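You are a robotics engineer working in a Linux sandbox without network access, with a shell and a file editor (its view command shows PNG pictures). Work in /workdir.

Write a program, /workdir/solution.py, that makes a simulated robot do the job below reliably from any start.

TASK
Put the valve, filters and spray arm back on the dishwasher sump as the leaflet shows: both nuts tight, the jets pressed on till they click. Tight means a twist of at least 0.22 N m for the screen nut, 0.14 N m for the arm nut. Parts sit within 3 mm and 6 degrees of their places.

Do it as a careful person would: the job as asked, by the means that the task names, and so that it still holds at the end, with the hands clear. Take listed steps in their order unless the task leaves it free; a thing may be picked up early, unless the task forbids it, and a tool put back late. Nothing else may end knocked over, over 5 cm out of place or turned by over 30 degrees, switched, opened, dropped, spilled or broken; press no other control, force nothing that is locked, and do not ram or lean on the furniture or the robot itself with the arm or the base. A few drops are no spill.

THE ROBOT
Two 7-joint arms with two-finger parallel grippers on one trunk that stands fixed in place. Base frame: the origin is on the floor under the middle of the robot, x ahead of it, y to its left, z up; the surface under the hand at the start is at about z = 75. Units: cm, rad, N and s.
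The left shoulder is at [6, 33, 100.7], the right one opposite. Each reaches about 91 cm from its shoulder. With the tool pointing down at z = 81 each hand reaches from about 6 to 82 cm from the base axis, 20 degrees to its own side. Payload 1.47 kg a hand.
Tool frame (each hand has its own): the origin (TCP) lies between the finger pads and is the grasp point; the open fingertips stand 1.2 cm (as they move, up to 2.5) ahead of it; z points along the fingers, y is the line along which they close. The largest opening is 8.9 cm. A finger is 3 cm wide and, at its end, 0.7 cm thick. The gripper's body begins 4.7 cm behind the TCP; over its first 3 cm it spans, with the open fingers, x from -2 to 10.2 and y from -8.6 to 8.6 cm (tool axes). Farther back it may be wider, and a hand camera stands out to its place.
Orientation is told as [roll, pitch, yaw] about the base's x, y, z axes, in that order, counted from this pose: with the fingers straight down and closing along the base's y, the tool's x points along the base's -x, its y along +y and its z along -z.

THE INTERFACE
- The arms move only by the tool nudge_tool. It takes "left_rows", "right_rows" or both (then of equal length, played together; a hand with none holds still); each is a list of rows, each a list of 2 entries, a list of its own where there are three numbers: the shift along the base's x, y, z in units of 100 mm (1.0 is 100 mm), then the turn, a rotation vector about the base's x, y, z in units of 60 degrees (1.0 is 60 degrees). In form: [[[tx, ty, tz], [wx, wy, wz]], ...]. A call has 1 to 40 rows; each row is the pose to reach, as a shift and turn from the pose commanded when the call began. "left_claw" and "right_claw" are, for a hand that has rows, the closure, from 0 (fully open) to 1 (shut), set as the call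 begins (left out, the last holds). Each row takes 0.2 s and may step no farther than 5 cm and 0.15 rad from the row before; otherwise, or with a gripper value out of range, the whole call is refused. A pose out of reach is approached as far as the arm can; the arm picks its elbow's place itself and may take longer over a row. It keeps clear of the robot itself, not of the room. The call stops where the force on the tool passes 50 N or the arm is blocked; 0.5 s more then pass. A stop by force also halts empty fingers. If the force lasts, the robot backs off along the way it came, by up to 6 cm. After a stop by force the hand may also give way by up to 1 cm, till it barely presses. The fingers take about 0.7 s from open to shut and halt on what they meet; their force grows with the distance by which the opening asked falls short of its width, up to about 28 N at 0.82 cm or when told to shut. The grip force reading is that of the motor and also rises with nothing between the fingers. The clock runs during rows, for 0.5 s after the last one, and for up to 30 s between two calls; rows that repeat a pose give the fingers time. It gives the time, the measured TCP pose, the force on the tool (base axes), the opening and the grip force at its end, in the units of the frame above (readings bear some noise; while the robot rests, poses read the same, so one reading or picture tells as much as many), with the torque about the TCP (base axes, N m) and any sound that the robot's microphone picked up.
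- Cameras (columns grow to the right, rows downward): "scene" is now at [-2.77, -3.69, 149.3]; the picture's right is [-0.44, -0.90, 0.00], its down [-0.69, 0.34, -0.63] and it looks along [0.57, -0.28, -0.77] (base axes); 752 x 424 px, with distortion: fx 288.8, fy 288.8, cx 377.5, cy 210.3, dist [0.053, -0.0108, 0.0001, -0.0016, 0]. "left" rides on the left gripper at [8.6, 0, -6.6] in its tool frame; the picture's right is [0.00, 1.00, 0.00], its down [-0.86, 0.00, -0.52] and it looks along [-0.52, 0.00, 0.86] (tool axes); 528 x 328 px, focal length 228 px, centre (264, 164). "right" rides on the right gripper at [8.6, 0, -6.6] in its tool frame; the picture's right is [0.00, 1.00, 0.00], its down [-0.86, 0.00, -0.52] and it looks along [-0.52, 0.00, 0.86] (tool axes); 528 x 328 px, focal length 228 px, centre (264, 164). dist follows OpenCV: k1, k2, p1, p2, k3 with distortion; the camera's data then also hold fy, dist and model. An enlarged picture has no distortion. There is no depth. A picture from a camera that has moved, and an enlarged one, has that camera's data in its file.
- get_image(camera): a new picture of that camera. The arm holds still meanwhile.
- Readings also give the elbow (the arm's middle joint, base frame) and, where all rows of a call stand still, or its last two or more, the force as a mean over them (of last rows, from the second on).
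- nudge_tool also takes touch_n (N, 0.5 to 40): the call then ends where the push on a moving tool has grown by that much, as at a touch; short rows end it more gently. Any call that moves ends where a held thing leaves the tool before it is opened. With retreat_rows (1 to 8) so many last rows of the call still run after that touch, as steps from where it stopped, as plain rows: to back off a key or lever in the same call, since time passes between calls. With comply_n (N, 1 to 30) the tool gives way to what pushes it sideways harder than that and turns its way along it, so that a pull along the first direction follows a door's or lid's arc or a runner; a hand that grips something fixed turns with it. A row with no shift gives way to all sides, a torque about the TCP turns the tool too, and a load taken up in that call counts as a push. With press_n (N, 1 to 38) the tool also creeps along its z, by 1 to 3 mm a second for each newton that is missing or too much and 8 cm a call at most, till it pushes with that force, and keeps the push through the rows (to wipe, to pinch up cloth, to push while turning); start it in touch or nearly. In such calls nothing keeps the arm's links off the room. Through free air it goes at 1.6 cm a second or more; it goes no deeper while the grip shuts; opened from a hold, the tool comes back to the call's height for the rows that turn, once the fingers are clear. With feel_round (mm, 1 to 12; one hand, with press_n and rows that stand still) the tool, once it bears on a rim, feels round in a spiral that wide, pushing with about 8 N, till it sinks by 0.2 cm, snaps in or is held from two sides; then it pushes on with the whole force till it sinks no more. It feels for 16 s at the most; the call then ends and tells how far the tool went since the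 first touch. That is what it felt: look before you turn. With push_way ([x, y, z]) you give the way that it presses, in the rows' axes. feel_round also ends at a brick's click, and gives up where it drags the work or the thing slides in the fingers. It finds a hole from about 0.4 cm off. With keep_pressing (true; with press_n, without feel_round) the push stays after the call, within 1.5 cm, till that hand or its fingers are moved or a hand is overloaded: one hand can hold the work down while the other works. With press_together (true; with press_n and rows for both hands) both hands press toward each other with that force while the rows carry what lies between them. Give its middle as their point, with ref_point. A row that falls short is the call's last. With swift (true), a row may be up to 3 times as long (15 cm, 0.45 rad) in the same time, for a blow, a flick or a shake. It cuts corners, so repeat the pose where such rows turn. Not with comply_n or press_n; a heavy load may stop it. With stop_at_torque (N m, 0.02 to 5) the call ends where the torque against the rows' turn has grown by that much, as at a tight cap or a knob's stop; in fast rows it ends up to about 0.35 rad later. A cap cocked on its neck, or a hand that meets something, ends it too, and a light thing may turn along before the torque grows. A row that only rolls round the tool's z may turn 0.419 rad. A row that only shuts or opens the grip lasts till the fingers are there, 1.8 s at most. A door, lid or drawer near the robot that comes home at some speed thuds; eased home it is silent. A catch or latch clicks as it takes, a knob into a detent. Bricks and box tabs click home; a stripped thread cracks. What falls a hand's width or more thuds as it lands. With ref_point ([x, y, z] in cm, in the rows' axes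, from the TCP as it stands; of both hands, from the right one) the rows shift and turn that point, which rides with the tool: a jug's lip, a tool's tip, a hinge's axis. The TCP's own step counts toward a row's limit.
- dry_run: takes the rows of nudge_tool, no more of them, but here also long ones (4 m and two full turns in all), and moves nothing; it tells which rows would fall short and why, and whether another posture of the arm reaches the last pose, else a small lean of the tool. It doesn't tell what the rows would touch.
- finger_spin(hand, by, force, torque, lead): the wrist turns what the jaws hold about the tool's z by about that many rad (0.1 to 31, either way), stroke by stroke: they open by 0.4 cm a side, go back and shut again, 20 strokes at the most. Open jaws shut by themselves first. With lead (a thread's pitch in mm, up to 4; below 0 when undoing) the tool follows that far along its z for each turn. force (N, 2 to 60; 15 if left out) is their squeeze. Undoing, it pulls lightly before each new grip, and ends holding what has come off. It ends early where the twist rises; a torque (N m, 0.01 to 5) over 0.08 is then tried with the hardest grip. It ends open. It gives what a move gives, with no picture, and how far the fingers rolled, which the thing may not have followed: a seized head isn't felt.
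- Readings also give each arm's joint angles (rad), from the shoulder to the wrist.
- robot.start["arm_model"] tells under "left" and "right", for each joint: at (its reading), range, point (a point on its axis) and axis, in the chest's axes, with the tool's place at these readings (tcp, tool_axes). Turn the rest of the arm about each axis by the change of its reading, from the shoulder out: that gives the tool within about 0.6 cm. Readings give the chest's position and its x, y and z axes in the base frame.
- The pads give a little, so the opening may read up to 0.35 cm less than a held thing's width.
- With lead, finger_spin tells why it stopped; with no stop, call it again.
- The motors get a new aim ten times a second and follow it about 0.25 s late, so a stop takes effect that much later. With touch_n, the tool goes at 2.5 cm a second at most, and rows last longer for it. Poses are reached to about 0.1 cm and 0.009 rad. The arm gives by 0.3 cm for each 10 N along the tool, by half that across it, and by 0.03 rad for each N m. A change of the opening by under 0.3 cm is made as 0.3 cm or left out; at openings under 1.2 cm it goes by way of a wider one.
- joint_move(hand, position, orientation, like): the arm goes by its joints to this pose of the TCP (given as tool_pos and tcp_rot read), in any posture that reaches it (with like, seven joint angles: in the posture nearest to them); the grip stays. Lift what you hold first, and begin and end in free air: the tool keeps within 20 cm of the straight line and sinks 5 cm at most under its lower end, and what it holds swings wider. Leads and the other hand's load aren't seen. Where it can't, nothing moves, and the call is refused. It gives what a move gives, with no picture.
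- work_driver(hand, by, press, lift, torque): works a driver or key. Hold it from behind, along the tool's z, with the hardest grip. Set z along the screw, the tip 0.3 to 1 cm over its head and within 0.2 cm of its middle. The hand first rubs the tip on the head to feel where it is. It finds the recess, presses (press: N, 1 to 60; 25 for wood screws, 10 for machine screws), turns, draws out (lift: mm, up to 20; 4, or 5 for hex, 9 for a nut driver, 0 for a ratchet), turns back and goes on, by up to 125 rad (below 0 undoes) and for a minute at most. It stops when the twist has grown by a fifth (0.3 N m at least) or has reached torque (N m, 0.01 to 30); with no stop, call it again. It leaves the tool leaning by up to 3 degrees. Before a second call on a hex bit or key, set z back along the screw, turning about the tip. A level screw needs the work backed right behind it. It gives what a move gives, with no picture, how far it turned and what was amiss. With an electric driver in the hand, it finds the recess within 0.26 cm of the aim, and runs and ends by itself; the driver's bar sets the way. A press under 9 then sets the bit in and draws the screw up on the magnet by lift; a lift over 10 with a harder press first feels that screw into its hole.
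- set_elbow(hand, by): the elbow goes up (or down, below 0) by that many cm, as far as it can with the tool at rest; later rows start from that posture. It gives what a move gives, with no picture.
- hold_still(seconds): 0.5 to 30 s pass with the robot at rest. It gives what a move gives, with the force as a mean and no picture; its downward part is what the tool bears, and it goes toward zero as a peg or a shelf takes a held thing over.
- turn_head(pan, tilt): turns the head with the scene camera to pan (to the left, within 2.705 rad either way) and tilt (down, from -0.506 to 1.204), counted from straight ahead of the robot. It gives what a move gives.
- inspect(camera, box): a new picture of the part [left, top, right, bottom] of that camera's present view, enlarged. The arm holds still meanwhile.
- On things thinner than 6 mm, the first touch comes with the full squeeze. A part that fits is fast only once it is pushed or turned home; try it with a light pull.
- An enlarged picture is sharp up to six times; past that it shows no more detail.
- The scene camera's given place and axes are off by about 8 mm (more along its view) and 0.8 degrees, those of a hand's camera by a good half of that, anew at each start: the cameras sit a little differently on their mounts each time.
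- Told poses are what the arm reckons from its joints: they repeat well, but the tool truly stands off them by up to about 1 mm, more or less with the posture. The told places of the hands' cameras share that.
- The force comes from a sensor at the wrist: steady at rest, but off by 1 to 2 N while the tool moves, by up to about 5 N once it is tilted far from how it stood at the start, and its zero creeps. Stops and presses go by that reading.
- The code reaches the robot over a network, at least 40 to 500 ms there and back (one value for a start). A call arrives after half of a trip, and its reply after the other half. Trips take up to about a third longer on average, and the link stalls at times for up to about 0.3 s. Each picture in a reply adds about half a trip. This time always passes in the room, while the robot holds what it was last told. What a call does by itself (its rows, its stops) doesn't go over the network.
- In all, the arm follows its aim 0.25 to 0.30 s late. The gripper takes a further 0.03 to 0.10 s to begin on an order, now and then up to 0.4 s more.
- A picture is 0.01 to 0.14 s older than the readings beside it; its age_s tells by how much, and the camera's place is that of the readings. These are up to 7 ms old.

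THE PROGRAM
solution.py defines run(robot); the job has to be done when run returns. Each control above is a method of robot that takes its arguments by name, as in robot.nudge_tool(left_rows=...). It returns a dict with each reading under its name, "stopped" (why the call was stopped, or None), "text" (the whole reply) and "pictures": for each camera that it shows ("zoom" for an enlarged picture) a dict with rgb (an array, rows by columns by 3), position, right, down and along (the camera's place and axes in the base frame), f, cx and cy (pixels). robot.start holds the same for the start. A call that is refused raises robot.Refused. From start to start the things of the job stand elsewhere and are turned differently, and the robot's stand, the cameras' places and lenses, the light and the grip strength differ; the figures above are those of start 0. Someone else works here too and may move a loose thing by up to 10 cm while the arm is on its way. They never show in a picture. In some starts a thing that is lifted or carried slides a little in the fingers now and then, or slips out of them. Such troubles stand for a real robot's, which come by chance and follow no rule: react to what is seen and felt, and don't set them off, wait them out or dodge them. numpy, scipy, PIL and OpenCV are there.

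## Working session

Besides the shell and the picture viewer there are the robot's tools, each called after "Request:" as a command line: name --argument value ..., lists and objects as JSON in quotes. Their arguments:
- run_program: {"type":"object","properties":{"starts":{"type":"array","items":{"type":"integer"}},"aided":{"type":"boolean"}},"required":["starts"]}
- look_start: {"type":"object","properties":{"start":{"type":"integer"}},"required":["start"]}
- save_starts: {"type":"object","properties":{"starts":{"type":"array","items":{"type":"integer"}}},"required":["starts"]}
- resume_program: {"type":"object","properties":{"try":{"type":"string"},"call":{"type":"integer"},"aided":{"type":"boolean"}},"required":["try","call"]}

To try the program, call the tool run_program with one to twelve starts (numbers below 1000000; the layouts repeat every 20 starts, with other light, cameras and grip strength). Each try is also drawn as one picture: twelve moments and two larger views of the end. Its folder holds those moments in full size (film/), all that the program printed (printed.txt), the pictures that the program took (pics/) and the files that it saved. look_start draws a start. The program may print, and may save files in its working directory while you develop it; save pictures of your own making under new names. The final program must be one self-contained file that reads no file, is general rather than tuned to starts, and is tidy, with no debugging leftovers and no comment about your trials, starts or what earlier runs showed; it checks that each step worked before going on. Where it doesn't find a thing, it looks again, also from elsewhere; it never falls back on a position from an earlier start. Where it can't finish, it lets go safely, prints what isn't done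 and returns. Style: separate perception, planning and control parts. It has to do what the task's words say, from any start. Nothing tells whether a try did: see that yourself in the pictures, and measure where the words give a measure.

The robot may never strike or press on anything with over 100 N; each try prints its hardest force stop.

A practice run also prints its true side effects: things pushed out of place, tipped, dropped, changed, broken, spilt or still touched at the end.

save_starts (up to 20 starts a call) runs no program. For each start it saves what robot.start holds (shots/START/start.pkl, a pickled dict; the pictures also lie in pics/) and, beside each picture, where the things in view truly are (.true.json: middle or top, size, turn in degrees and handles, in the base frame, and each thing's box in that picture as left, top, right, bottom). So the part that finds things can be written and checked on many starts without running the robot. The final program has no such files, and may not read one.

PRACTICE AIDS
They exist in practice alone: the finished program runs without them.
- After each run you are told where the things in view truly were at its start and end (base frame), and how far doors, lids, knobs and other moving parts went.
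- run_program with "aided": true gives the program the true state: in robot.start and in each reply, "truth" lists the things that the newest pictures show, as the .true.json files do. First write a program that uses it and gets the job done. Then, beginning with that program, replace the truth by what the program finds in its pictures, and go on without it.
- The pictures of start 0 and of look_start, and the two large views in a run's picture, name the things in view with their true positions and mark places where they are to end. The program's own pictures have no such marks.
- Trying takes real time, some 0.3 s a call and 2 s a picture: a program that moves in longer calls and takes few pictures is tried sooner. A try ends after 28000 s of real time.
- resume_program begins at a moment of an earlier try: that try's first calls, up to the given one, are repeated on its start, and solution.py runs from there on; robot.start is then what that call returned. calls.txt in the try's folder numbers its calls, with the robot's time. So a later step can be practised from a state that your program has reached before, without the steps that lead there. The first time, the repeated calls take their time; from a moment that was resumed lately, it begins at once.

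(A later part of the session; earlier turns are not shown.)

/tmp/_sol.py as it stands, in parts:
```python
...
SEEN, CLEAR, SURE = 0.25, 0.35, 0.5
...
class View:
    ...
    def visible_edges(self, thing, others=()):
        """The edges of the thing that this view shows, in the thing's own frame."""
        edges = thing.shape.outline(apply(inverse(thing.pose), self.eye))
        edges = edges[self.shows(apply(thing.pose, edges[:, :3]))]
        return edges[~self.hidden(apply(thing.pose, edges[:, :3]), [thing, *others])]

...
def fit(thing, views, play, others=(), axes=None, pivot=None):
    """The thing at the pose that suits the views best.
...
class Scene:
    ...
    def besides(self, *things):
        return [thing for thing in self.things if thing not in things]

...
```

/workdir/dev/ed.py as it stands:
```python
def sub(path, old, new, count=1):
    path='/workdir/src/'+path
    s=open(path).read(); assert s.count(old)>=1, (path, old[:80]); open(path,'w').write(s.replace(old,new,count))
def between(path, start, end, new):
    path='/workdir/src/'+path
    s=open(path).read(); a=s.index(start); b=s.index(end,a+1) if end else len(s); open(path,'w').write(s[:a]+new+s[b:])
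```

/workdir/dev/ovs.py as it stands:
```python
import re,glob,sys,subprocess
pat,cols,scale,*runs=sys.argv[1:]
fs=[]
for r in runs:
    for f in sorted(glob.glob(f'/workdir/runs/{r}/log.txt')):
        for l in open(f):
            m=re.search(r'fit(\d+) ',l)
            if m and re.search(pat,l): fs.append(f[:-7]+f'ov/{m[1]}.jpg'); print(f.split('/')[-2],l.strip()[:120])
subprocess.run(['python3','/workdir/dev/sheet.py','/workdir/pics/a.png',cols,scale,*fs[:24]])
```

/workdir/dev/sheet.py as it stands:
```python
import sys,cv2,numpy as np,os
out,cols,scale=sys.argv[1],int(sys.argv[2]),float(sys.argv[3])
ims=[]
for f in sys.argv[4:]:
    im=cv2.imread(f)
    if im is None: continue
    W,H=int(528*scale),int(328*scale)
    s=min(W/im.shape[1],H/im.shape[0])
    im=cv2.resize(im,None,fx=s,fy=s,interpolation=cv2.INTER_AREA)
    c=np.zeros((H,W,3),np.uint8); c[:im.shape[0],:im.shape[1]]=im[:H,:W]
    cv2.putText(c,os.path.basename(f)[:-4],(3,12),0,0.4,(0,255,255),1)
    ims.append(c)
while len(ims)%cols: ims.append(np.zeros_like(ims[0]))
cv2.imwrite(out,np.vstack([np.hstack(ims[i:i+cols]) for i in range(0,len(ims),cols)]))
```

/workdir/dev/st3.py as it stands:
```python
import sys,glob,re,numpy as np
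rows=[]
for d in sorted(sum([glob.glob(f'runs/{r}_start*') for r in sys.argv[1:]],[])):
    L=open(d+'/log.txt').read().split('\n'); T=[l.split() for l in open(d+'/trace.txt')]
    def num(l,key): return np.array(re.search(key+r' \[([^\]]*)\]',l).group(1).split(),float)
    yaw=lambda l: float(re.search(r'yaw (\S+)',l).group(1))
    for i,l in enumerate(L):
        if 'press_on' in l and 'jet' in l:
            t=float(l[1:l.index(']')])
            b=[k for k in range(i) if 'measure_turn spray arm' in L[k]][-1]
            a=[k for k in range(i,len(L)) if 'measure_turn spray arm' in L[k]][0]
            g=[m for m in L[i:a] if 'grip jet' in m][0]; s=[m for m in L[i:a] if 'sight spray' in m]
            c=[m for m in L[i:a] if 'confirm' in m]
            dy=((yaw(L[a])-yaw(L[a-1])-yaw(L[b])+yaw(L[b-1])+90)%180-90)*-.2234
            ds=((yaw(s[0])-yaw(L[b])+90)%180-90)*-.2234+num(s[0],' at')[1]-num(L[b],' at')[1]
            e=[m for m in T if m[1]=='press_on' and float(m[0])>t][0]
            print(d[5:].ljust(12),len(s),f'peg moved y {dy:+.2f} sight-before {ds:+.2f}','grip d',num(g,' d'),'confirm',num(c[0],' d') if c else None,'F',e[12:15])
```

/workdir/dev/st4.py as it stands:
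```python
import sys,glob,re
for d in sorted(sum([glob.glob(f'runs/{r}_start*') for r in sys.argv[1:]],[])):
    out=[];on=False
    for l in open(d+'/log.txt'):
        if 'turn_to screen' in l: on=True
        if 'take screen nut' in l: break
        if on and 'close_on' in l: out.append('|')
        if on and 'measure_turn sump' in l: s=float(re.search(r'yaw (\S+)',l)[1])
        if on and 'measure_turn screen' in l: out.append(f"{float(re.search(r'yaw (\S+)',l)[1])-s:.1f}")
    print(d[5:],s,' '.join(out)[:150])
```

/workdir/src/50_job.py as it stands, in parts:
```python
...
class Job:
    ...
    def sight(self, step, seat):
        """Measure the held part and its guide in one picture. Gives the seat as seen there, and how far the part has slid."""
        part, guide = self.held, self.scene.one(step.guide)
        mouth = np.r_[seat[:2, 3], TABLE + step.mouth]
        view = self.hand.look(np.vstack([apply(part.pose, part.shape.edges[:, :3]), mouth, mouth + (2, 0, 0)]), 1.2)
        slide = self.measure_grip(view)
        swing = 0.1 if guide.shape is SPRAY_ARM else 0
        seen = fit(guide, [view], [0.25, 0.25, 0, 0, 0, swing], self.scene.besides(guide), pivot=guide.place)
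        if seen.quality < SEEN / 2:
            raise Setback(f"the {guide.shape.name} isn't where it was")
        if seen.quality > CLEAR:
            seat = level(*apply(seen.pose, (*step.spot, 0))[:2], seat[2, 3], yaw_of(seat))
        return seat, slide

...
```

Request:
run_program --starts '[25,36,35,21,22,23,24,26,27,29]' --aided true

```text
start 25: the program ran to its end; ended at 926 s after 379 calls; force stops 0; side effects: none; picture: runs/032_start25/film.png
truly, at the start (base frame, cm): check valve middle [37.5, -18.4, 76.3], turned -58.0 degrees; filter screen middle [84.4, -32.8, 75.9], turned -84.0 degrees; fine filter middle [44.4, -27.7, 77.8], turned 112.0 degrees; coarse filter middle [33.9, -24.4, 78.0], turned 159.0 degrees; thrust ring middle [36.4, -36.2, 75.4], turned -120.0 degrees; spray arm middle [66.6, -15.4, 76.1], turned -177.0 degrees; thrust ring middle [23.2, -10.5, 75.4], turned -38.0 degrees; screen nut middle [38.8, -54.2, 75.9], turned 24.0 degrees; arm nut middle [50.2, -46.8, 76.0], turned -95.0 degrees; spray jet middle [39.9, -13.1, 75.7], turned -92.0 degrees; spray jet middle [45.8, -19.1, 75.7], turned -43.0 degrees; dishwasher leaflet middle [68.0, -61.9, 88.3], turned 178.0 degrees; dishwasher sump middle [62.0, -32.2, 81.4], turned -180.0 degrees
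truly, at the end (base frame, cm): check valve middle [70.0, -26.8, 79.9], turned -76.0 degrees; filter screen middle [62.1, -30.0, 82.1], turned -180.0 degrees; fine filter middle [55.9, -30.0, 79.4], turned 111.0 degrees; coarse filter middle [55.9, -30.0, 80.2], turned -179.0 degrees; thrust ring middle [64.5, -30.0, 86.1], turned 59.0 degrees; spray arm middle [64.5, -30.0, 85.2], turned 0.0 degrees; screen nut middle [64.5, -30.0, 82.4], turned -7.0 degrees; arm nut middle [64.5, -30.0, 87.7], turned -131.0 degrees; spray jet middle [77.3, -30.0, 86.5], turned 178.0 degrees; spray jet middle [51.6, -30.0, 86.4], turned 47.0 degrees; dishwasher sump middle [62.0, -32.1, 81.4], turned -180.0 degrees; dishwasher leaflet middle [68.0, -61.9, 88.3], turned 178.0 degrees
Done.

start 36: the program ran to its end; ended at 961 s after 418 calls; force stops 0; side effects: none; picture: runs/032_start36/film.png
truly, at the start (base frame, cm): check valve middle [43.1, -11.0, 76.3], turned 99.0 degrees; filter screen middle [93.0, -30.5, 75.9], turned -66.0 degrees; fine filter middle [49.9, -33.2, 77.8], turned 166.0 degrees; coarse filter middle [53.1, -40.8, 78.0], turned 2.0 degrees; thrust ring middle [48.7, -11.4, 75.4], turned 127.0 degrees; spray arm middle [69.4, -11.3, 76.1], turned 178.0 degrees; thrust ring middle [30.1, -10.0, 75.4], turned -151.0 degrees; screen nut middle [44.8, -24.6, 75.9], turned 29.0 degrees; arm nut middle [36.5, -28.7, 76.0], turned -41.0 degrees; spray jet middle [28.6, -25.1, 75.7], turned -63.0 degrees; spray jet middle [38.1, -35.5, 75.7], turned 169.0 degrees; dishwasher leaflet middle [65.8, -58.3, 88.3], turned 175.0 degrees; dishwasher sump middle [67.0, -27.2, 81.4], turned -180.0 degrees
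truly, at the end (base frame, cm): check valve middle [75.0, -21.8, 79.9], turned 102.0 degrees; filter screen middle [67.1, -25.0, 82.1], turned -180.0 degrees; fine filter middle [60.9, -25.0, 79.4], turned 164.0 degrees; coarse filter middle [60.9, -25.0, 80.2], turned 0.0 degrees; thrust ring middle [69.6, -25.0, 83.7], turned 128.0 degrees; spray arm middle [69.5, -25.0, 85.2], turned 0.0 degrees; thrust ring middle [69.5, -25.0, 86.1], turned 29.0 degrees; screen nut middle [69.5, -25.0, 82.4], turned 66.0 degrees; arm nut middle [69.5, -25.0, 87.7], turned -42.0 degrees; spray jet middle [56.7, -24.9, 86.5], turned 27.0 degrees; spray jet middle [82.3, -25.0, 86.5], turned 78.0 degrees; dishwasher sump middle [67.0, -27.2, 81.4], turned 180.0 degrees; dishwasher leaflet middle [65.8, -58.3, 88.3], turned 175.0 degrees
Done.

start 35: the program ran to its end; ended at 1126 s after 462 calls; force stops 0; side effects: none; picture: runs/032_start35/film.png
truly, at the start (base frame, cm): check valve middle [30.0, -43.9, 76.3], turned -52.0 degrees; filter screen middle [87.0, -35.8, 75.9], turned 105.0 degrees; fine filter middle [40.6, -49.0, 77.8], turned 172.0 degrees; coarse filter middle [36.2, -40.8, 78.0], turned 106.0 degrees; thrust ring middle [31.1, -29.5, 75.4], turned -92.0 degrees; spray arm middle [59.8, -21.0, 76.1], turned 179.0 degrees; thrust ring middle [26.7, -37.1, 75.4], turned -124.0 degrees; screen nut middle [33.8, -60.5, 75.9], turned 142.0 degrees; arm nut middle [36.9, -29.4, 76.0], turned 99.0 degrees; spray jet middle [35.0, -24.3, 75.7], turned 178.0 degrees; spray jet middle [45.5, -40.6, 75.7], turned -37.0 degrees; dishwasher sump middle [62.0, -37.2, 81.4], turned -180.0 degrees; dishwasher leaflet middle [69.5, -62.5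, 88.3], turned 177.0 degrees
truly, at the end (base frame, cm): check valve middle [70.0, -31.7, 79.9], turned -58.0 degrees; filter screen middle [62.1, -34.9, 82.1], turned 180.0 degrees; fine filter middle [55.9, -35.0, 79.4], turned 170.0 degrees; coarse filter middle [55.9, -35.0, 80.2], turned -178.0 degrees; thrust ring middle [64.6, -35.0, 83.7], turned -92.0 degrees; spray arm middle [64.5, -35.0, 85.2], turned -1.0 degrees; thrust ring middle [64.5, -35.0, 86.1], turned -34.0 degrees; screen nut middle [64.5, -35.0, 82.4], turned 128.0 degrees; arm nut middle [64.5, -35.0, 87.7], turned 114.0 degrees; spray jet middle [51.6, -34.8, 86.5], turned -112.0 degrees; spray jet middle [77.3, -35.2, 86.4], turned -132.0 degrees; dishwasher sump middle [62.0, -37.1, 81.4], turned -180.0 degrees; dishwasher leaflet middle [69.5, -62.5, 88.3], turned 177.0 degrees
screen: the sump isn't where it was
Done.

start 21: the program ran to its end; ended at 1018 s after 429 calls; force stops 0; side effects: none; picture: runs/032_start21/film.png
truly, at the start (base frame, cm): check valve middle [40.1, -16.3, 76.3], turned 35.0 degrees; filter screen middle [93.0, -28.8, 75.9], turned 8.0 degrees; fine filter middle [50.0, -33.6, 77.8], turned -179.0 degrees; coarse filter middle [38.2, -26.9, 78.0], turned -86.0 degrees; thrust ring middle [45.2, -26.5, 75.4], turned 143.0 degrees; spray arm middle [67.7, -12.7, 76.1], turned -179.0 degrees; thrust ring middle [39.6, -42.2, 75.4], turned -122.0 degrees; screen nut middle [45.5, -54.4, 75.9], turned 135.0 degrees; arm nut middle [34.2, -10.7, 76.0], turned -85.0 degrees; spray jet middle [51.5, -22.0, 75.7], turned 126.0 degrees; spray jet middle [47.7, -8.1, 75.7], turned 162.0 degrees; dishwasher sump middle [67.0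, -27.2, 81.4], turned -180.0 degrees
truly, at the end (base frame, cm): check valve middle [75.0, -21.9, 79.9], turned 36.0 degrees; filter screen middle [67.1, -25.0, 82.1], turned 180.0 degrees; fine filter middle [60.9, -25.0, 79.4], turned -179.0 degrees; coarse filter middle [61.0, -25.0, 80.2], turned 1.0 degrees; thrust ring middle [69.6, -25.1, 83.7], turned -171.0 degrees; spray arm middle [69.5, -25.0, 85.2], turned 0.0 degrees; thrust ring middle [69.5, -25.0, 86.1], turned 45.0 degrees; arm nut middle [69.5, -25.0, 87.7], turned -87.0 degrees; spray jet middle [56.7, -24.9, 86.5], turned 69.0 degrees; spray jet middle [82.3, -25.1, 86.5], turned 72.0 degrees; dishwasher sump middle [67.0, -27.2, 81.4], turned 180.0 degrees; dishwasher leaflet middle [75.1, -50.2, 88.3], turned -174.0 degrees
Done.

start 22: the program ran to its end; ended at 1067 s after 461 calls; force stops 0; side effects: none; picture: runs/032_start22/film.png
truly, at the start (base frame, cm): check valve middle [41.0, -11.5, 76.3], turned -171.0 degrees; filter screen middle [90.7, -34.4, 75.9], turned -75.0 degrees; fine filter middle [32.4, -16.2, 77.8], turned 88.0 degrees; coarse filter middle [33.7, -37.7, 78.0], turned 103.0 degrees; thrust ring middle [34.7, -24.5, 75.4], turned 163.0 degrees; spray arm middle [67.0, -17.0, 76.1], turned 180.0 degrees; thrust ring middle [43.1, -19.7, 75.4], turned 138.0 degrees; screen nut middle [50.2, -36.1, 75.9], turned 12.0 degrees; arm nut middle [41.3, -26.5, 76.0], turned 101.0 degrees; spray jet middle [49.7, -23.4, 75.7], turned -82.0 degrees; spray jet middle [49.3, -15.5, 75.7], turned 120.0 degrees; dishwasher sump middle [67.0, -32.2, 81.4], turned -180.0 degrees
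truly, at the end (base frame, cm): check valve middle [75.1, -26.8, 79.9], turned -168.0 degrees; filter screen middle [67.1, -30.0, 82.1], turned -180.0 degrees; fine filter middle [60.9, -30.0, 79.4], turned 88.0 degrees; coarse filter middle [61.0, -30.0, 80.2], turned 180.0 degrees; thrust ring middle [69.6, -29.9, 83.7], turned 171.0 degrees; spray arm middle [69.5, -30.0, 85.2], turned 1.0 degrees; thrust ring middle [69.5, -30.0, 86.1], turned -43.0 degrees; screen nut middle [69.5, -30.0, 82.4], turned 7.0 degrees; arm nut middle [69.5, -30.0, 87.7], turned 114.0 degrees; spray jet middle [82.3, -29.8, 86.5], turned -172.0 degrees; spray jet middle [56.7, -30.1, 86.5], turned -150.0 degrees; dishwasher sump middle [67.0, -32.1, 81.4], turned -180.0 degrees; dishwasher leaflet middle [79.6, -60.7, 88.3], turned 173.0 degrees
Done.

start 23: the program ran to its end; ended at 1037 s after 471 calls; force stops 0; side effects: none; picture: runs/032_start23/film.png
truly, at the start (base frame, cm): check valve middle [42.4, -13.9, 76.3], turned 37.0 degrees; filter screen middle [87.6, -28.5, 75.9], turned -5.0 degrees; fine filter middle [43.2, -46.1, 77.8], turned -159.0 degrees; coarse filter middle [28.2, -35.8, 78.0], turned 25.0 degrees; thrust ring middle [28.2, -28.1, 75.4], turned -36.0 degrees; spray arm middle [62.0, -17.0, 76.1], turned 180.0 degrees; thrust ring middle [29.4, -17.3, 75.4], turned -74.0 degrees; screen nut middle [42.6, -31.2, 75.9], turned -33.0 degrees; arm nut middle [36.5, -21.3, 76.0], turned -49.0 degrees; spray jet middle [39.4, -38.4, 75.7], turned 112.0 degrees; spray jet middle [34.4, -31.8, 75.7], turned 62.0 degrees; dishwasher sump middle [62.0, -32.2, 81.4], turned -180.0 degrees; dishwasher leaflet middle [71.4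, -61.1, 88.3], turned -175.0 degrees
truly, at the end (base frame, cm): check valve middle [70.0, -26.8, 79.9], turned 33.0 degrees; filter screen middle [62.1, -29.9, 82.1], turned -180.0 degrees; fine filter middle [55.9, -30.0, 79.4], turned -159.0 degrees; coarse filter middle [55.9, -30.0, 80.2], turned 0.0 degrees; thrust ring middle [64.6, -30.0, 83.7], turned -35.0 degrees; spray arm middle [64.5, -29.9, 85.2], turned 0.0 degrees; thrust ring middle [64.5, -30.0, 86.1], turned 108.0 degrees; screen nut middle [64.5, -30.0, 82.4], turned -36.0 degrees; arm nut middle [64.5, -30.0, 87.7], turned -39.0 degrees; spray jet middle [51.7, -30.0, 86.5], turned -158.0 degrees; spray jet middle [77.3, -29.9, 86.4], turned -27.0 degrees; dishwasher sump middle [62.0, -32.1, 81.4], turned -180.0 degrees; dishwasher leaflet middle [71.4, -61.1, 88.3], turned -175.0 degrees
screen: the screen slipped out of the fingers
Done.

start 24: the program ran to its end; ended at 1055 s after 450 calls; force stops 0; side effects: none; picture: runs/032_start24/film.png
truly, at the start (base frame, cm): check valve middle [31.0, -39.9, 76.3], turned 35.0 degrees; filter screen middle [93.3, -32.1, 75.9], turned 32.0 degrees; fine filter middle [48.5, -36.9, 77.8], turned -167.0 degrees; coarse filter middle [39.1, -30.9, 78.0], turned 106.0 degrees; thrust ring middle [50.7, -23.6, 75.4], turned 99.0 degrees; spray arm middle [62.8, -10.7, 76.1], turned -175.0 degrees; thrust ring middle [31.7, -9.2, 75.4], turned 165.0 degrees; screen nut middle [37.8, -40.2, 75.9], turned -95.0 degrees; arm nut middle [38.2, -19.8, 76.0], turned -57.0 degrees; spray jet middle [40.6, -50.8, 75.7], turned -73.0 degrees; spray jet middle [31.6, -23.3, 75.7], turned -124.0 degrees; dishwasher sump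 middle [67.0, -27.2, 81.4], turned -180.0 degrees
truly, at the end (base frame, cm): filter screen middle [67.1, -25.0, 82.1], turned -180.0 degrees; fine filter middle [60.8, -25.0, 79.4], turned -166.0 degrees; coarse filter middle [60.9, -25.0, 80.2], turned -180.0 degrees; thrust ring middle [69.6, -25.0, 83.7], turned -51.0 degrees; spray arm middle [69.5, -25.0, 85.2], turned 0.0 degrees; thrust ring middle [69.5, -25.0, 86.1], turned -15.0 degrees; screen nut middle [69.5, -25.0, 82.4], turned -113.0 degrees; arm nut middle [69.5, -25.0, 87.7], turned -55.0 degrees; spray jet middle [82.3, -24.9, 86.5], turned -162.0 degrees; spray jet middle [56.6, -25.1, 86.5], turned -34.0 degrees; dishwasher sump middle [67.0, -27.1, 81.4], turned -180.0 degrees; dishwasher leaflet middle [76.8, -56.8, 88.3], turned -177.0 degrees
valve: the valve isn't where it was
Done.

start 26: the program ran to its end; ended at 1018 s after 424 calls; force stops 0; side effects: none; picture: runs/032_start26/film.png
truly, at the start (base frame, cm): check valve middle [34.9, -13.6, 76.3], turned 28.0 degrees; filter screen middle [92.9, -32.8, 75.9], turned -79.0 degrees; fine filter middle [49.1, -34.2, 77.8], turned -172.0 degrees; coarse filter middle [34.0, -41.8, 78.0], turned 157.0 degrees; thrust ring middle [50.1, -27.4, 75.4], turned -1.0 degrees; spray arm middle [65.2, -11.9, 76.1], turned 180.0 degrees; thrust ring middle [32.9, -26.0, 75.4], turned -49.0 degrees; screen nut middle [43.4, -25.4, 75.9], turned 26.0 degrees; arm nut middle [45.1, -17.6, 76.0], turned 115.0 degrees; spray jet middle [83.1, -7.4, 75.7], turned -163.0 degrees; spray jet middle [45.7, -48.7, 75.7], turned 111.0 degrees; dishwasher leaflet middle [70.1, -58.5, 88.3], turned -177.0 degrees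; dishwasher sump middle [67.0, -27.2, 81.4], turned -180.0 degrees
truly, at the end (base frame, cm): check valve middle [75.1, -21.8, 79.9], turned 32.0 degrees; filter screen middle [67.1, -25.1, 82.1], turned 180.0 degrees; fine filter middle [60.9, -25.1, 79.4], turned -171.0 degrees; coarse filter middle [60.9, -25.0, 80.2], turned -180.0 degrees; thrust ring middle [69.5, -25.0, 86.1], turned -40.0 degrees; spray arm middle [69.5, -25.0, 85.2], turned 0.0 degrees; thrust ring middle [69.6, -25.0, 83.7], turned -47.0 degrees; screen nut middle [69.5, -25.0, 82.4], turned 23.0 degrees; arm nut middle [69.5, -25.0, 87.7], turned 110.0 degrees; spray jet middle [56.6, -25.0, 86.4], turned -149.0 degrees; spray jet middle [82.3, -25.0, 86.5], turned -101.0 degrees; dishwasher sump middle [67.0, -27.2, 81.4], turned 180.0 degrees; dishwasher leaflet middle [70.1, -58.5, 88.3], turned -177.0 degrees
Done.

start 27: the program ran to its end; ended at 1036 s after 421 calls; force stops 0; side effects: none; picture: runs/032_start27/film.png
truly, at the start (base frame, cm): check valve middle [41.8, -15.5, 76.3], turned 119.0 degrees; filter screen middle [85.8, -31.8, 75.9], turned 96.0 degrees; fine filter middle [40.7, -49.2, 77.8], turned 15.0 degrees; coarse filter middle [26.5, -39.9, 78.0], turned 107.0 degrees; thrust ring middle [33.9, -27.1, 75.4], turned 93.0 degrees; spray arm middle [61.1, -17.8, 76.1], turned -179.0 degrees; thrust ring middle [27.0, -15.8, 75.4], turned 160.0 degrees; screen nut middle [42.8, -35.6, 75.9], turned 22.0 degrees; arm nut middle [34.1, -16.2, 76.0], turned 85.0 degrees; spray jet middle [31.5, -21.4, 75.7], turned 36.0 degrees; spray jet middle [35.6, -42.8, 75.7], turned -76.0 degrees
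truly, at the end (base frame, cm): check valve middle [70.0, -26.8, 79.9], turned 126.0 degrees; filter screen middle [62.0, -30.0, 82.1], turned 180.0 degrees; fine filter middle [55.8, -29.9, 79.4], turned 15.0 degrees; coarse filter middle [55.9, -30.0, 80.2], turned -180.0 degrees; thrust ring middle [64.5, -30.0, 83.7], turned 98.0 degrees; spray arm middle [64.4, -30.0, 85.2], turned 0.0 degrees; thrust ring middle [64.5, -30.0, 86.1], turned -20.0 degrees; screen nut middle [64.5, -30.0, 82.4], turned 37.0 degrees; arm nut middle [64.5, -30.0, 87.7], turned 91.0 degrees; spray jet middle [51.6, -30.1, 86.5], turned 127.0 degrees; spray jet middle [77.2, -29.9, 86.5], turned -165.0 degrees; dishwasher sump middle [62.0, -32.1, 81.4], turned -180.0 degrees; dishwasher leaflet middle [73.9, -61.7, 88.3], turned -159.0 degrees
Done.

start 29: the program ran to its end; ended at 1016 s after 403 calls; force stops 0; side effects: none; picture: runs/032_start29/film.png
truly, at the start (base frame, cm): check valve middle [41.8, -10.9, 76.3], turned 41.0 degrees; filter screen middle [91.7, -28.2, 75.9], turned -87.0 degrees; fine filter middle [50.0, -36.3, 77.8], turned 168.0 degrees; coarse filter middle [46.0, -56.1, 78.0], turned 140.0 degrees; thrust ring middle [46.5, -19.5, 75.4], turned 35.0 degrees; spray arm middle [67.4, -10.1, 76.1], turned 177.0 degrees; thrust ring middle [49.5, -27.0, 75.4], turned -167.0 degrees; screen nut middle [36.5, -22.0, 75.9], turned -133.0 degrees; arm nut middle [35.7, -44.5, 76.0], turned 109.0 degrees; spray jet middle [40.6, -15.6, 75.7], turned -165.0 degrees; spray jet middle [37.6, -9.8, 75.7], turned -4.0 degrees
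truly, at the end (base frame, cm): check valve middle [75.0, -21.8, 79.9], turned 37.0 degrees; filter screen middle [67.0, -25.0, 82.1], turned -180.0 degrees; fine filter middle [60.9, -25.0, 79.4], turned 164.0 degrees; coarse filter middle [60.9, -25.1, 80.2], turned -178.0 degrees; thrust ring middle [69.5, -25.0, 86.1], turned -174.0 degrees; spray arm middle [69.5, -25.0, 85.2], turned 1.0 degrees; thrust ring middle [69.6, -25.0, 83.7], turned -135.0 degrees; screen nut middle [69.5, -25.0, 82.4], turned -144.0 degrees; arm nut middle [69.5, -25.0, 87.7], turned 111.0 degrees; spray jet middle [82.3, -24.9, 86.5], turned 106.0 degrees; spray jet middle [56.6, -25.1, 86.5], turned 86.0 degrees; dishwasher sump middle [67.0, -27.2, 81.4], turned 180.0 degrees; dishwasher leaflet middle [78.7, -54.4, 88.3], turned 179.0 degrees
screen nut: the screen nut isn't where it was
Done.
```

```bash
cd /workdir; for s in 35 23; do echo == $s; awk '/take screen$/{f=1} f{print} /SETBACK/{c++} c>=1&&/pick screen$/{exit}' runs/032_start$s/log.txt | grep -v take_stock | cut -c1-170 | head -42; done; python3 dev/st4.py 032; python3 dev/st3.py 032 | cut -c1-120
```

```text
== 35
[162] take screen
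[162] pick screen
[171]   fit007 pick screen q 0.69 d [-0.03  0.04  0.  ] at [ 87.71 -38.38  75.  ] yaw -74.7 tilt 0.0
[179]   fit008 pick screen q 0.63 d [-0.01  0.05  0.  ] at [ 87.71 -38.33  75.  ] yaw -74.7 tilt 0.0
[182]      close_on -> None [ 88.84 -44.31  78.5 ] [  -0.   35. -165.] F [ 0.6 -0.4  1. ] w 1.22
[183]   fit009 grip screen q 0.69 d [-0.01  0.07 -0.05] at [ 87.7  -38.31  74.95] yaw -74.5 tilt 0.5
[183] put_in screen
[183]         truth filter screen [ 64.5 -32.6  93.2] 90.0 1
[189]   fit010 grip screen q 0.54 d [ 0.03 -0.   -0.02] at [ 64.56 -35.19  92.22] yaw -89.6 tilt 0.3
[189]   fit011 sight sump q 0.06 d [-0.04  0.08  0.  ] at [ 64.5  -35.    75.04] yaw 0.0 tilt 0.0
[189] !! SETBACK the sump isn't where it was
[189] recover
[189] set_down
[189]         truth filter screen [ 87.1 -35.8  77.9] 105.0 0
[199]      through [ 88.89 -44.27  78.49] F [ 0.7 -0.1  0.9] w 1.22 ['stopped in row 18 (right hand): TOUCH']
[199]      sink -> 0.53 [ 88.89 -44.27  78.49] [   0.   35. -165.] F [ 0.7 -0.1  0.9] w 1.22
[206]      through [ 88.64 -44.2   94.8 ] F [ 0.4 -0.2  0.8] w 2.85 []
[235]   fit012 follow_sump sump q 0.69 d [0.03 0.04 0.  ] at [ 64.57 -35.03  75.04] yaw -0.0 tilt 0.0
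[240]   fit013 follow_sump sump q 0.66 d [ 0.01 -0.02  0.  ] at [ 64.55 -35.1   75.04] yaw 0.1 tilt 0.0
[240]   search screen 0.78 [ 87.86 -38.32  75.  ] tilt 0
[240] take screen
[240] pick screen
== 23
[151] take screen
[151] pick screen
[155]   fit007 pick screen q 0.70 d [-0.06  0.03  0.  ] at [ 85.07 -28.22  75.  ] yaw 175.6 tilt 0.0
[162]   fit008 pick screen q 0.69 d [0.02 0.01 0.  ] at [ 85.1  -28.21  75.  ] yaw 175.6 tilt 0.0
[164]      close_on -> None [ 78.87 -27.71  78.03] [  0.   8. 176.] F [-0.1  0.  -0.3] w 4.41
[165]   fit009 grip screen q 0.66 d [0.01 0.02 0.01] at [ 85.09 -28.21  75.01] yaw 175.6 tilt 0.2
[165] put_in screen
[165]         truth filter screen [ 87.3 -28.6  75.9] -5.0 0
[167]      through [ 77.49 -27.88  86.49] F [ 0.2  0.  -0.2] w 0.0 ['stopped in row 4 (right hand): the held thing left the tool']
[167] !! SETBACK the screen slipped out of the fingers
[167] recover
[197]   fit010 follow_sump sump q 0.71 d [0.02 0.08 0.  ] at [ 64.55 -29.85  75.04] yaw 0.2 tilt 0.0
[202]   fit011 follow_sump sump q 0.69 d [-0.03 -0.03  0.  ] at [ 64.51 -29.96  75.04] yaw 0.2 tilt 0.0
[202]   search screen 0.77 [ 84.85 -28.39  75.  ] tilt 0
[202] take screen
[202] pick screen
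032_start21 -0.1 180.0 | -90.0 | -0.1 -0.2
032_start22 -0.1 90.6 | -0.2 -0.3 -0.3 0.0 0.7 | 0.6 0.1 -0.9 -1.1 0.0 -0.8 | -1.1 0.0 0.1
032_start23 0.2 179.8 | 90.1 | 0.5 0.4 -0.2 -0.1 -0.5 | -0.3 0.1 0.8 0.5 0.4 0.1
032_start24 0.1 -180.0 | -90.3 | -0.7 1.3 0.3 0.1 -0.8 | -0.3 0.8 0.0
032_start25 -0.0 90.1 | 0.0 0.2
032_start26 0.1 89.2 | 0.2 -0.3 -0.3 0.1 -0.1
032_start27 0.3 -90.6 | 0.3 0.4 0.2 -0.5 | -0.1 0.8 0.8 0.5 -0.4
032_start29 0.3 89.7 | 0.4 0.0 0.3
032_start35 -0.0 -90.8 | 0.0 -0.1
032_start36 0.1 90.3 | 1.0 0.0 -0.8 | -0.1 0.0 0.8 0.0
032_start21  1 peg moved y -0.11 sight-before -0.03 grip d [-0.01  0.01  0.16] confirm [-0.08 -0.1   0.11] F ['1.1', '-0
032_start21  1 peg moved y -0.00 sight-before -0.07 grip d [ 0.   -0.    0.01] confirm [-0.14  0.01 -0.01] F ['-1.4', '-
032_start22  1 peg moved y -0.02 sight-before -0.07 grip d [-0.02  0.02  0.01] confirm [-0.06  0.06  0.07] F ['1.4', '-0
032_start22  1 peg moved y -0.04 sight-before -0.12 grip d [-0.01  0.02  0.04] confirm [-0.06  0.14  0.03] F ['0.8', '0.
032_start23  1 peg moved y +0.16 sight-before -0.00 grip d [0.   0.06 0.08] confirm [-0.09  0.15  0.02] F ['-0.5', '0.1'
032_start23  1 peg moved y +0.02 sight-before -0.06 grip d [0.04 0.07 0.03] confirm [-0.16  0.04  0.07] F ['-0.5', '-0.3
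032_start24  1 peg moved y +0.04 sight-before -0.06 grip d [0.01 0.02 0.08] confirm [-0.09  0.09  0.06] F ['-0.2', '0.1'
032_start24  1 peg moved y +0.02 sight-before +0.05 grip d [-0.01 -0.    0.01] confirm [-0.09  0.04  0.09] F ['-0.7', '-
032_start25  1 peg moved y +0.09 sight-before -0.01 grip d [0.01 0.04 0.06] confirm [-0.08  0.13  0.05] F ['0.6', '0.1',
032_start25  1 peg moved y +0.04 sight-before -0.07 grip d [0.01 0.08 0.11] confirm [-0.11  0.1   0.06] F ['-0.3', '-0.1
032_start26  1 peg moved y -0.09 sight-before -0.03 grip d [-0.   -0.01  0.06] confirm [-0.04 -0.05  0.04] F ['1.6', '0.
032_start26  1 peg moved y +0.04 sight-before -0.02 grip d [ 0.   -0.    0.01] confirm [-0.08  0.04 -0.  ] F ['-0.9', '0
032_start27  1 peg moved y -0.04 sight-before -0.00 grip d [0.   0.01 0.08] confirm [-0.08  0.03  0.04] F ['1.1', '-0.2'
032_start27  1 peg moved y +0.04 sight-before +0.02 grip d [ 0.01 -0.02  0.01] confirm [-0.13  0.08  0.03] F ['0.3', '-0
032_start29  1 peg moved y -0.07 sight-before +0.05 grip d [-0.02  0.01 -0.01] confirm [-0.13 -0.03  0.1 ] F ['-0.1', '0
032_start29  1 peg moved y -0.07 sight-before +0.08 grip d [-0.02 -0.   -0.03] confirm [-0.09 -0.11  0.11] F ['0.0', '0.
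032_start35  1 peg moved y +0.04 sight-before -0.00 grip d [-0.    0.01  0.07] confirm [-0.1   0.1   0.05] F ['0.6', '-0
032_start35  1 peg moved y +0.02 sight-before +0.01 grip d [-0.    0.03  0.09] confirm [-0.1   0.08  0.08] F ['-0.3', '-
032_start36  1 peg moved y -0.09 sight-before +0.02 grip d [-0.01  0.    0.02] confirm [-0.1  -0.02  0.06] F ['-1.1', '-
032_start36  1 peg moved y -0.04 sight-before -0.01 grip d [-0.01  0.04  0.03] confirm [-0.15 -0.    0.06] F ['-1.4', '-
```

```bash
cd /workdir && grep -h "sight" runs/03[12]_*/log.txt runs/029*/log.txt | awk '{n=$4; if($5!="q"){n=n" "$5}; for(i=1;i<=NF;i++) if($i=="q") print n, $(i+1)}' | sort -k1,1 -k2,2n | awk '{k=$1; if(NF==3)k=$1" "$2; a[k]=a[k]" "$NF} END{for(k in a) print k":"substr(a[k],1,130)}'; python3 dev/ovs.py 'sight sump q 0.[012]' 3 0.9 '032_start*' '029_start*'
```

```text
sump: 0.06 0.13 0.18 0.35 0.37 0.39 0.39 0.41 0.41 0.42 0.42 0.43 0.43 0.44 0.45 0.47 0.47 0.48 0.48 0.48 0.49 0.49 0.49 0.49 0.51 0.51
screen: 0.53 0.53 0.54 0.54 0.55 0.56 0.56 0.56 0.57 0.58 0.59 0.59 0.61 0.61 0.61 0.62 0.62 0.62 0.63
fine filter: 0.67 0.68 0.68 0.68 0.68 0.69 0.70 0.70 0.71 0.71 0.72 0.72 0.72 0.72 0.72 0.72 0.73 0.73 0.74 0.75
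spray arm: 0.50 0.51 0.51 0.53 0.53 0.53 0.53 0.53 0.54 0.54 0.54 0.54 0.54 0.55 0.55 0.56 0.56 0.56 0.57 0.57 0.58 0.58 0.58 0.58 0.58 0.58
032_start26 [186]   fit015 sight sump q 0.13 d [ 0.02 -0.08  0.  ] at [ 69.51 -25.03  75.02] yaw 0.0 tilt 0.0
032_start35 [189]   fit011 sight sump q 0.06 d [-0.04  0.08  0.  ] at [ 64.5  -35.    75.04] yaw 0.0 tilt 0.0
029_start13 [158]   fit012 sight sump q 0.18 d [-0.   -0.07  0.  ] at [ 69.46 -25.09  75.01] yaw -0.1 tilt 0.0
```

View /workdir/pics/a.png

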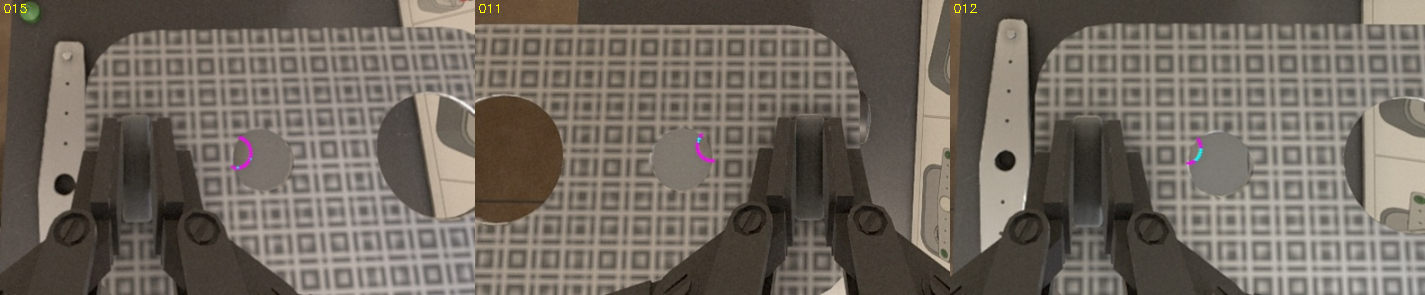

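```bash
cd /workdir && cat > /tmp/e.py <<'E'
exec(open('/workdir/dev/ed.py').read())
sub('50_job.py','''        seen = fit(guide, [view], [0.25, 0.25, 0, 0, 0, swing], self.scene.besides(guide), pivot=guide.place)
        if seen.quality < SEEN / 2:
''','''        others = self.scene.besides(guide)
        seen = fit(guide, [view], [0.25, 0.25, 0, 0, 0, swing], others, pivot=guide.place)
        if seen.quality < SEEN / 2 and len(view.visible_edges(guide, others)) > 100:
''')
E
python3 /tmp/e.py; grep -B4 -A3 "left the tool" runs/026_start5/log.txt | cut -c1-170; awk '$1>163&&$1<170' runs/032_start23/trace.txt; for d in runs/029_* runs/03[12]_*; do awk -v d=$d '/ grip /{ if (match($0,/d \[[^]]*\]/)) {s=substr($0,RSTART+3,RLENGTH-4); split(s,a," "); if (a[3]<-0.2||a[3]>0.25) if($1!=last){print d,$0}; last=$1}}' $d/log.txt; done | cut -c6-140; python3 - <<'E'
import cv2,numpy as np,glob,re
L=open('/workdir/runs/032_start25/log.txt').read()
n=[int(x) for x in re.findall(r'fit(\d+) (?:pick|grip|confirm) valve',L)]
print(n)
E
```

```text
[445]      close_on -> None [ 44.53 -27.77  81.71] [   0.   -0. -180.] F [-0.6  0.   0.4] w 5.71
[445]   fit040 grip fine filter q 0.69 d [ 0.02 -0.07  0.03] at [ 44.6  -27.8   75.03] yaw 180.0 tilt 0.0
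[445] put_in fine filter
[445]         truth fine filter [ 46.3 -33.2  77.8] 103.0 0
[448]      through [ 48.27 -28.51  90.16] F [-0.3  0.   0. ] w 0.0 ['stopped in row 6 (right hand): the held thing left the tool']
[448] !! SETBACK the fine filter slipped out of the fingers
[448] take fine filter
[453]   search fine filter 0.63 [ 46.51 -33.22  75.  ] tilt 0
--
[467]      close_on -> None [ 46.51 -33.23  81.73] [  0.   0. 180.] F [0.4 0.2 0.5] w 5.63
[467]   fit042 grip fine filter q 0.68 d [ 0.04 -0.02  0.04] at [ 46.54 -33.25  75.04] yaw 180.0 tilt 0.0
[467] put_in fine filter
[467]         truth fine filter [ 46.5 -34.8  77.8] 105.0 0
[470]      through [ 48.1  -32.59  90.41] F [0.2 0.  0.1] w 0.0 ['stopped in row 5 (right hand): the held thing left the tool']
[470] !! SETBACK the fine filter slipped out of the fingers
[470] take fine filter
[475]   search fine filter 0.63 [ 46.66 -34.91  75.  ] tilt 0
164.2 set_opening 1 78.9 -27.749 78.036 -0.03 0.039 -0.006 -0.276 0.114 0.151 -0.1 0.0 -0.3 4.41
165.3 pick 1 78.9 -27.749 78.036 -0.02 0.049 -0.006 -0.276 0.114 0.151 0.2 -0.1 -0.2 4.41
167.4 through 0 58.299 -29.925 95.307 19.191 2.045 -8.817 -0.001 -0.017 -4.605 0.2 0.0 -0.2 0.0
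169.0 set_opening 1 77.49 -27.88 86.49 0.0 0.0 -0.01 0.0 0.0 0.0 0.1 0.2 -0.2 1.22
029_start16 [958]   fit106 grip jet q 0.71 d [0.12 0.04 0.29] at [ 56.97 -24.94  88.17] yaw -89.7 tilt 1.5
029_start17 [137]   fit004 grip valve q 0.71 d [-0.05  0.02 -0.32] at [ 74.85 -21.65  85.31] yaw -180.0 tilt 0.5
032_start21 [494]   fit037 grip coarse filter q 0.59 d [-0.07 -0.   -0.41] at [ 60.8  -25.08  86.27] yaw 179.3 tilt 0.5
032_start26 [147]   fit004 grip valve q 0.66 d [-0.2   0.06 -0.32] at [ 74.9  -21.78  85.39] yaw 179.9 tilt 0.1
032_start26 [186]   fit012 grip screen q 0.35 d [ 0.06  0.02 -0.7 ] at [ 69.58 -24.93  91.59] yaw 90.8 tilt 1.1
032_start35 [739]   fit068 grip spray arm q 0.49 d [-0.11 -0.   -0.42] at [ 64.41 -35.04  84.71] yaw -177.4 tilt 0.4
[1, 2, 3, 4, 6]
```

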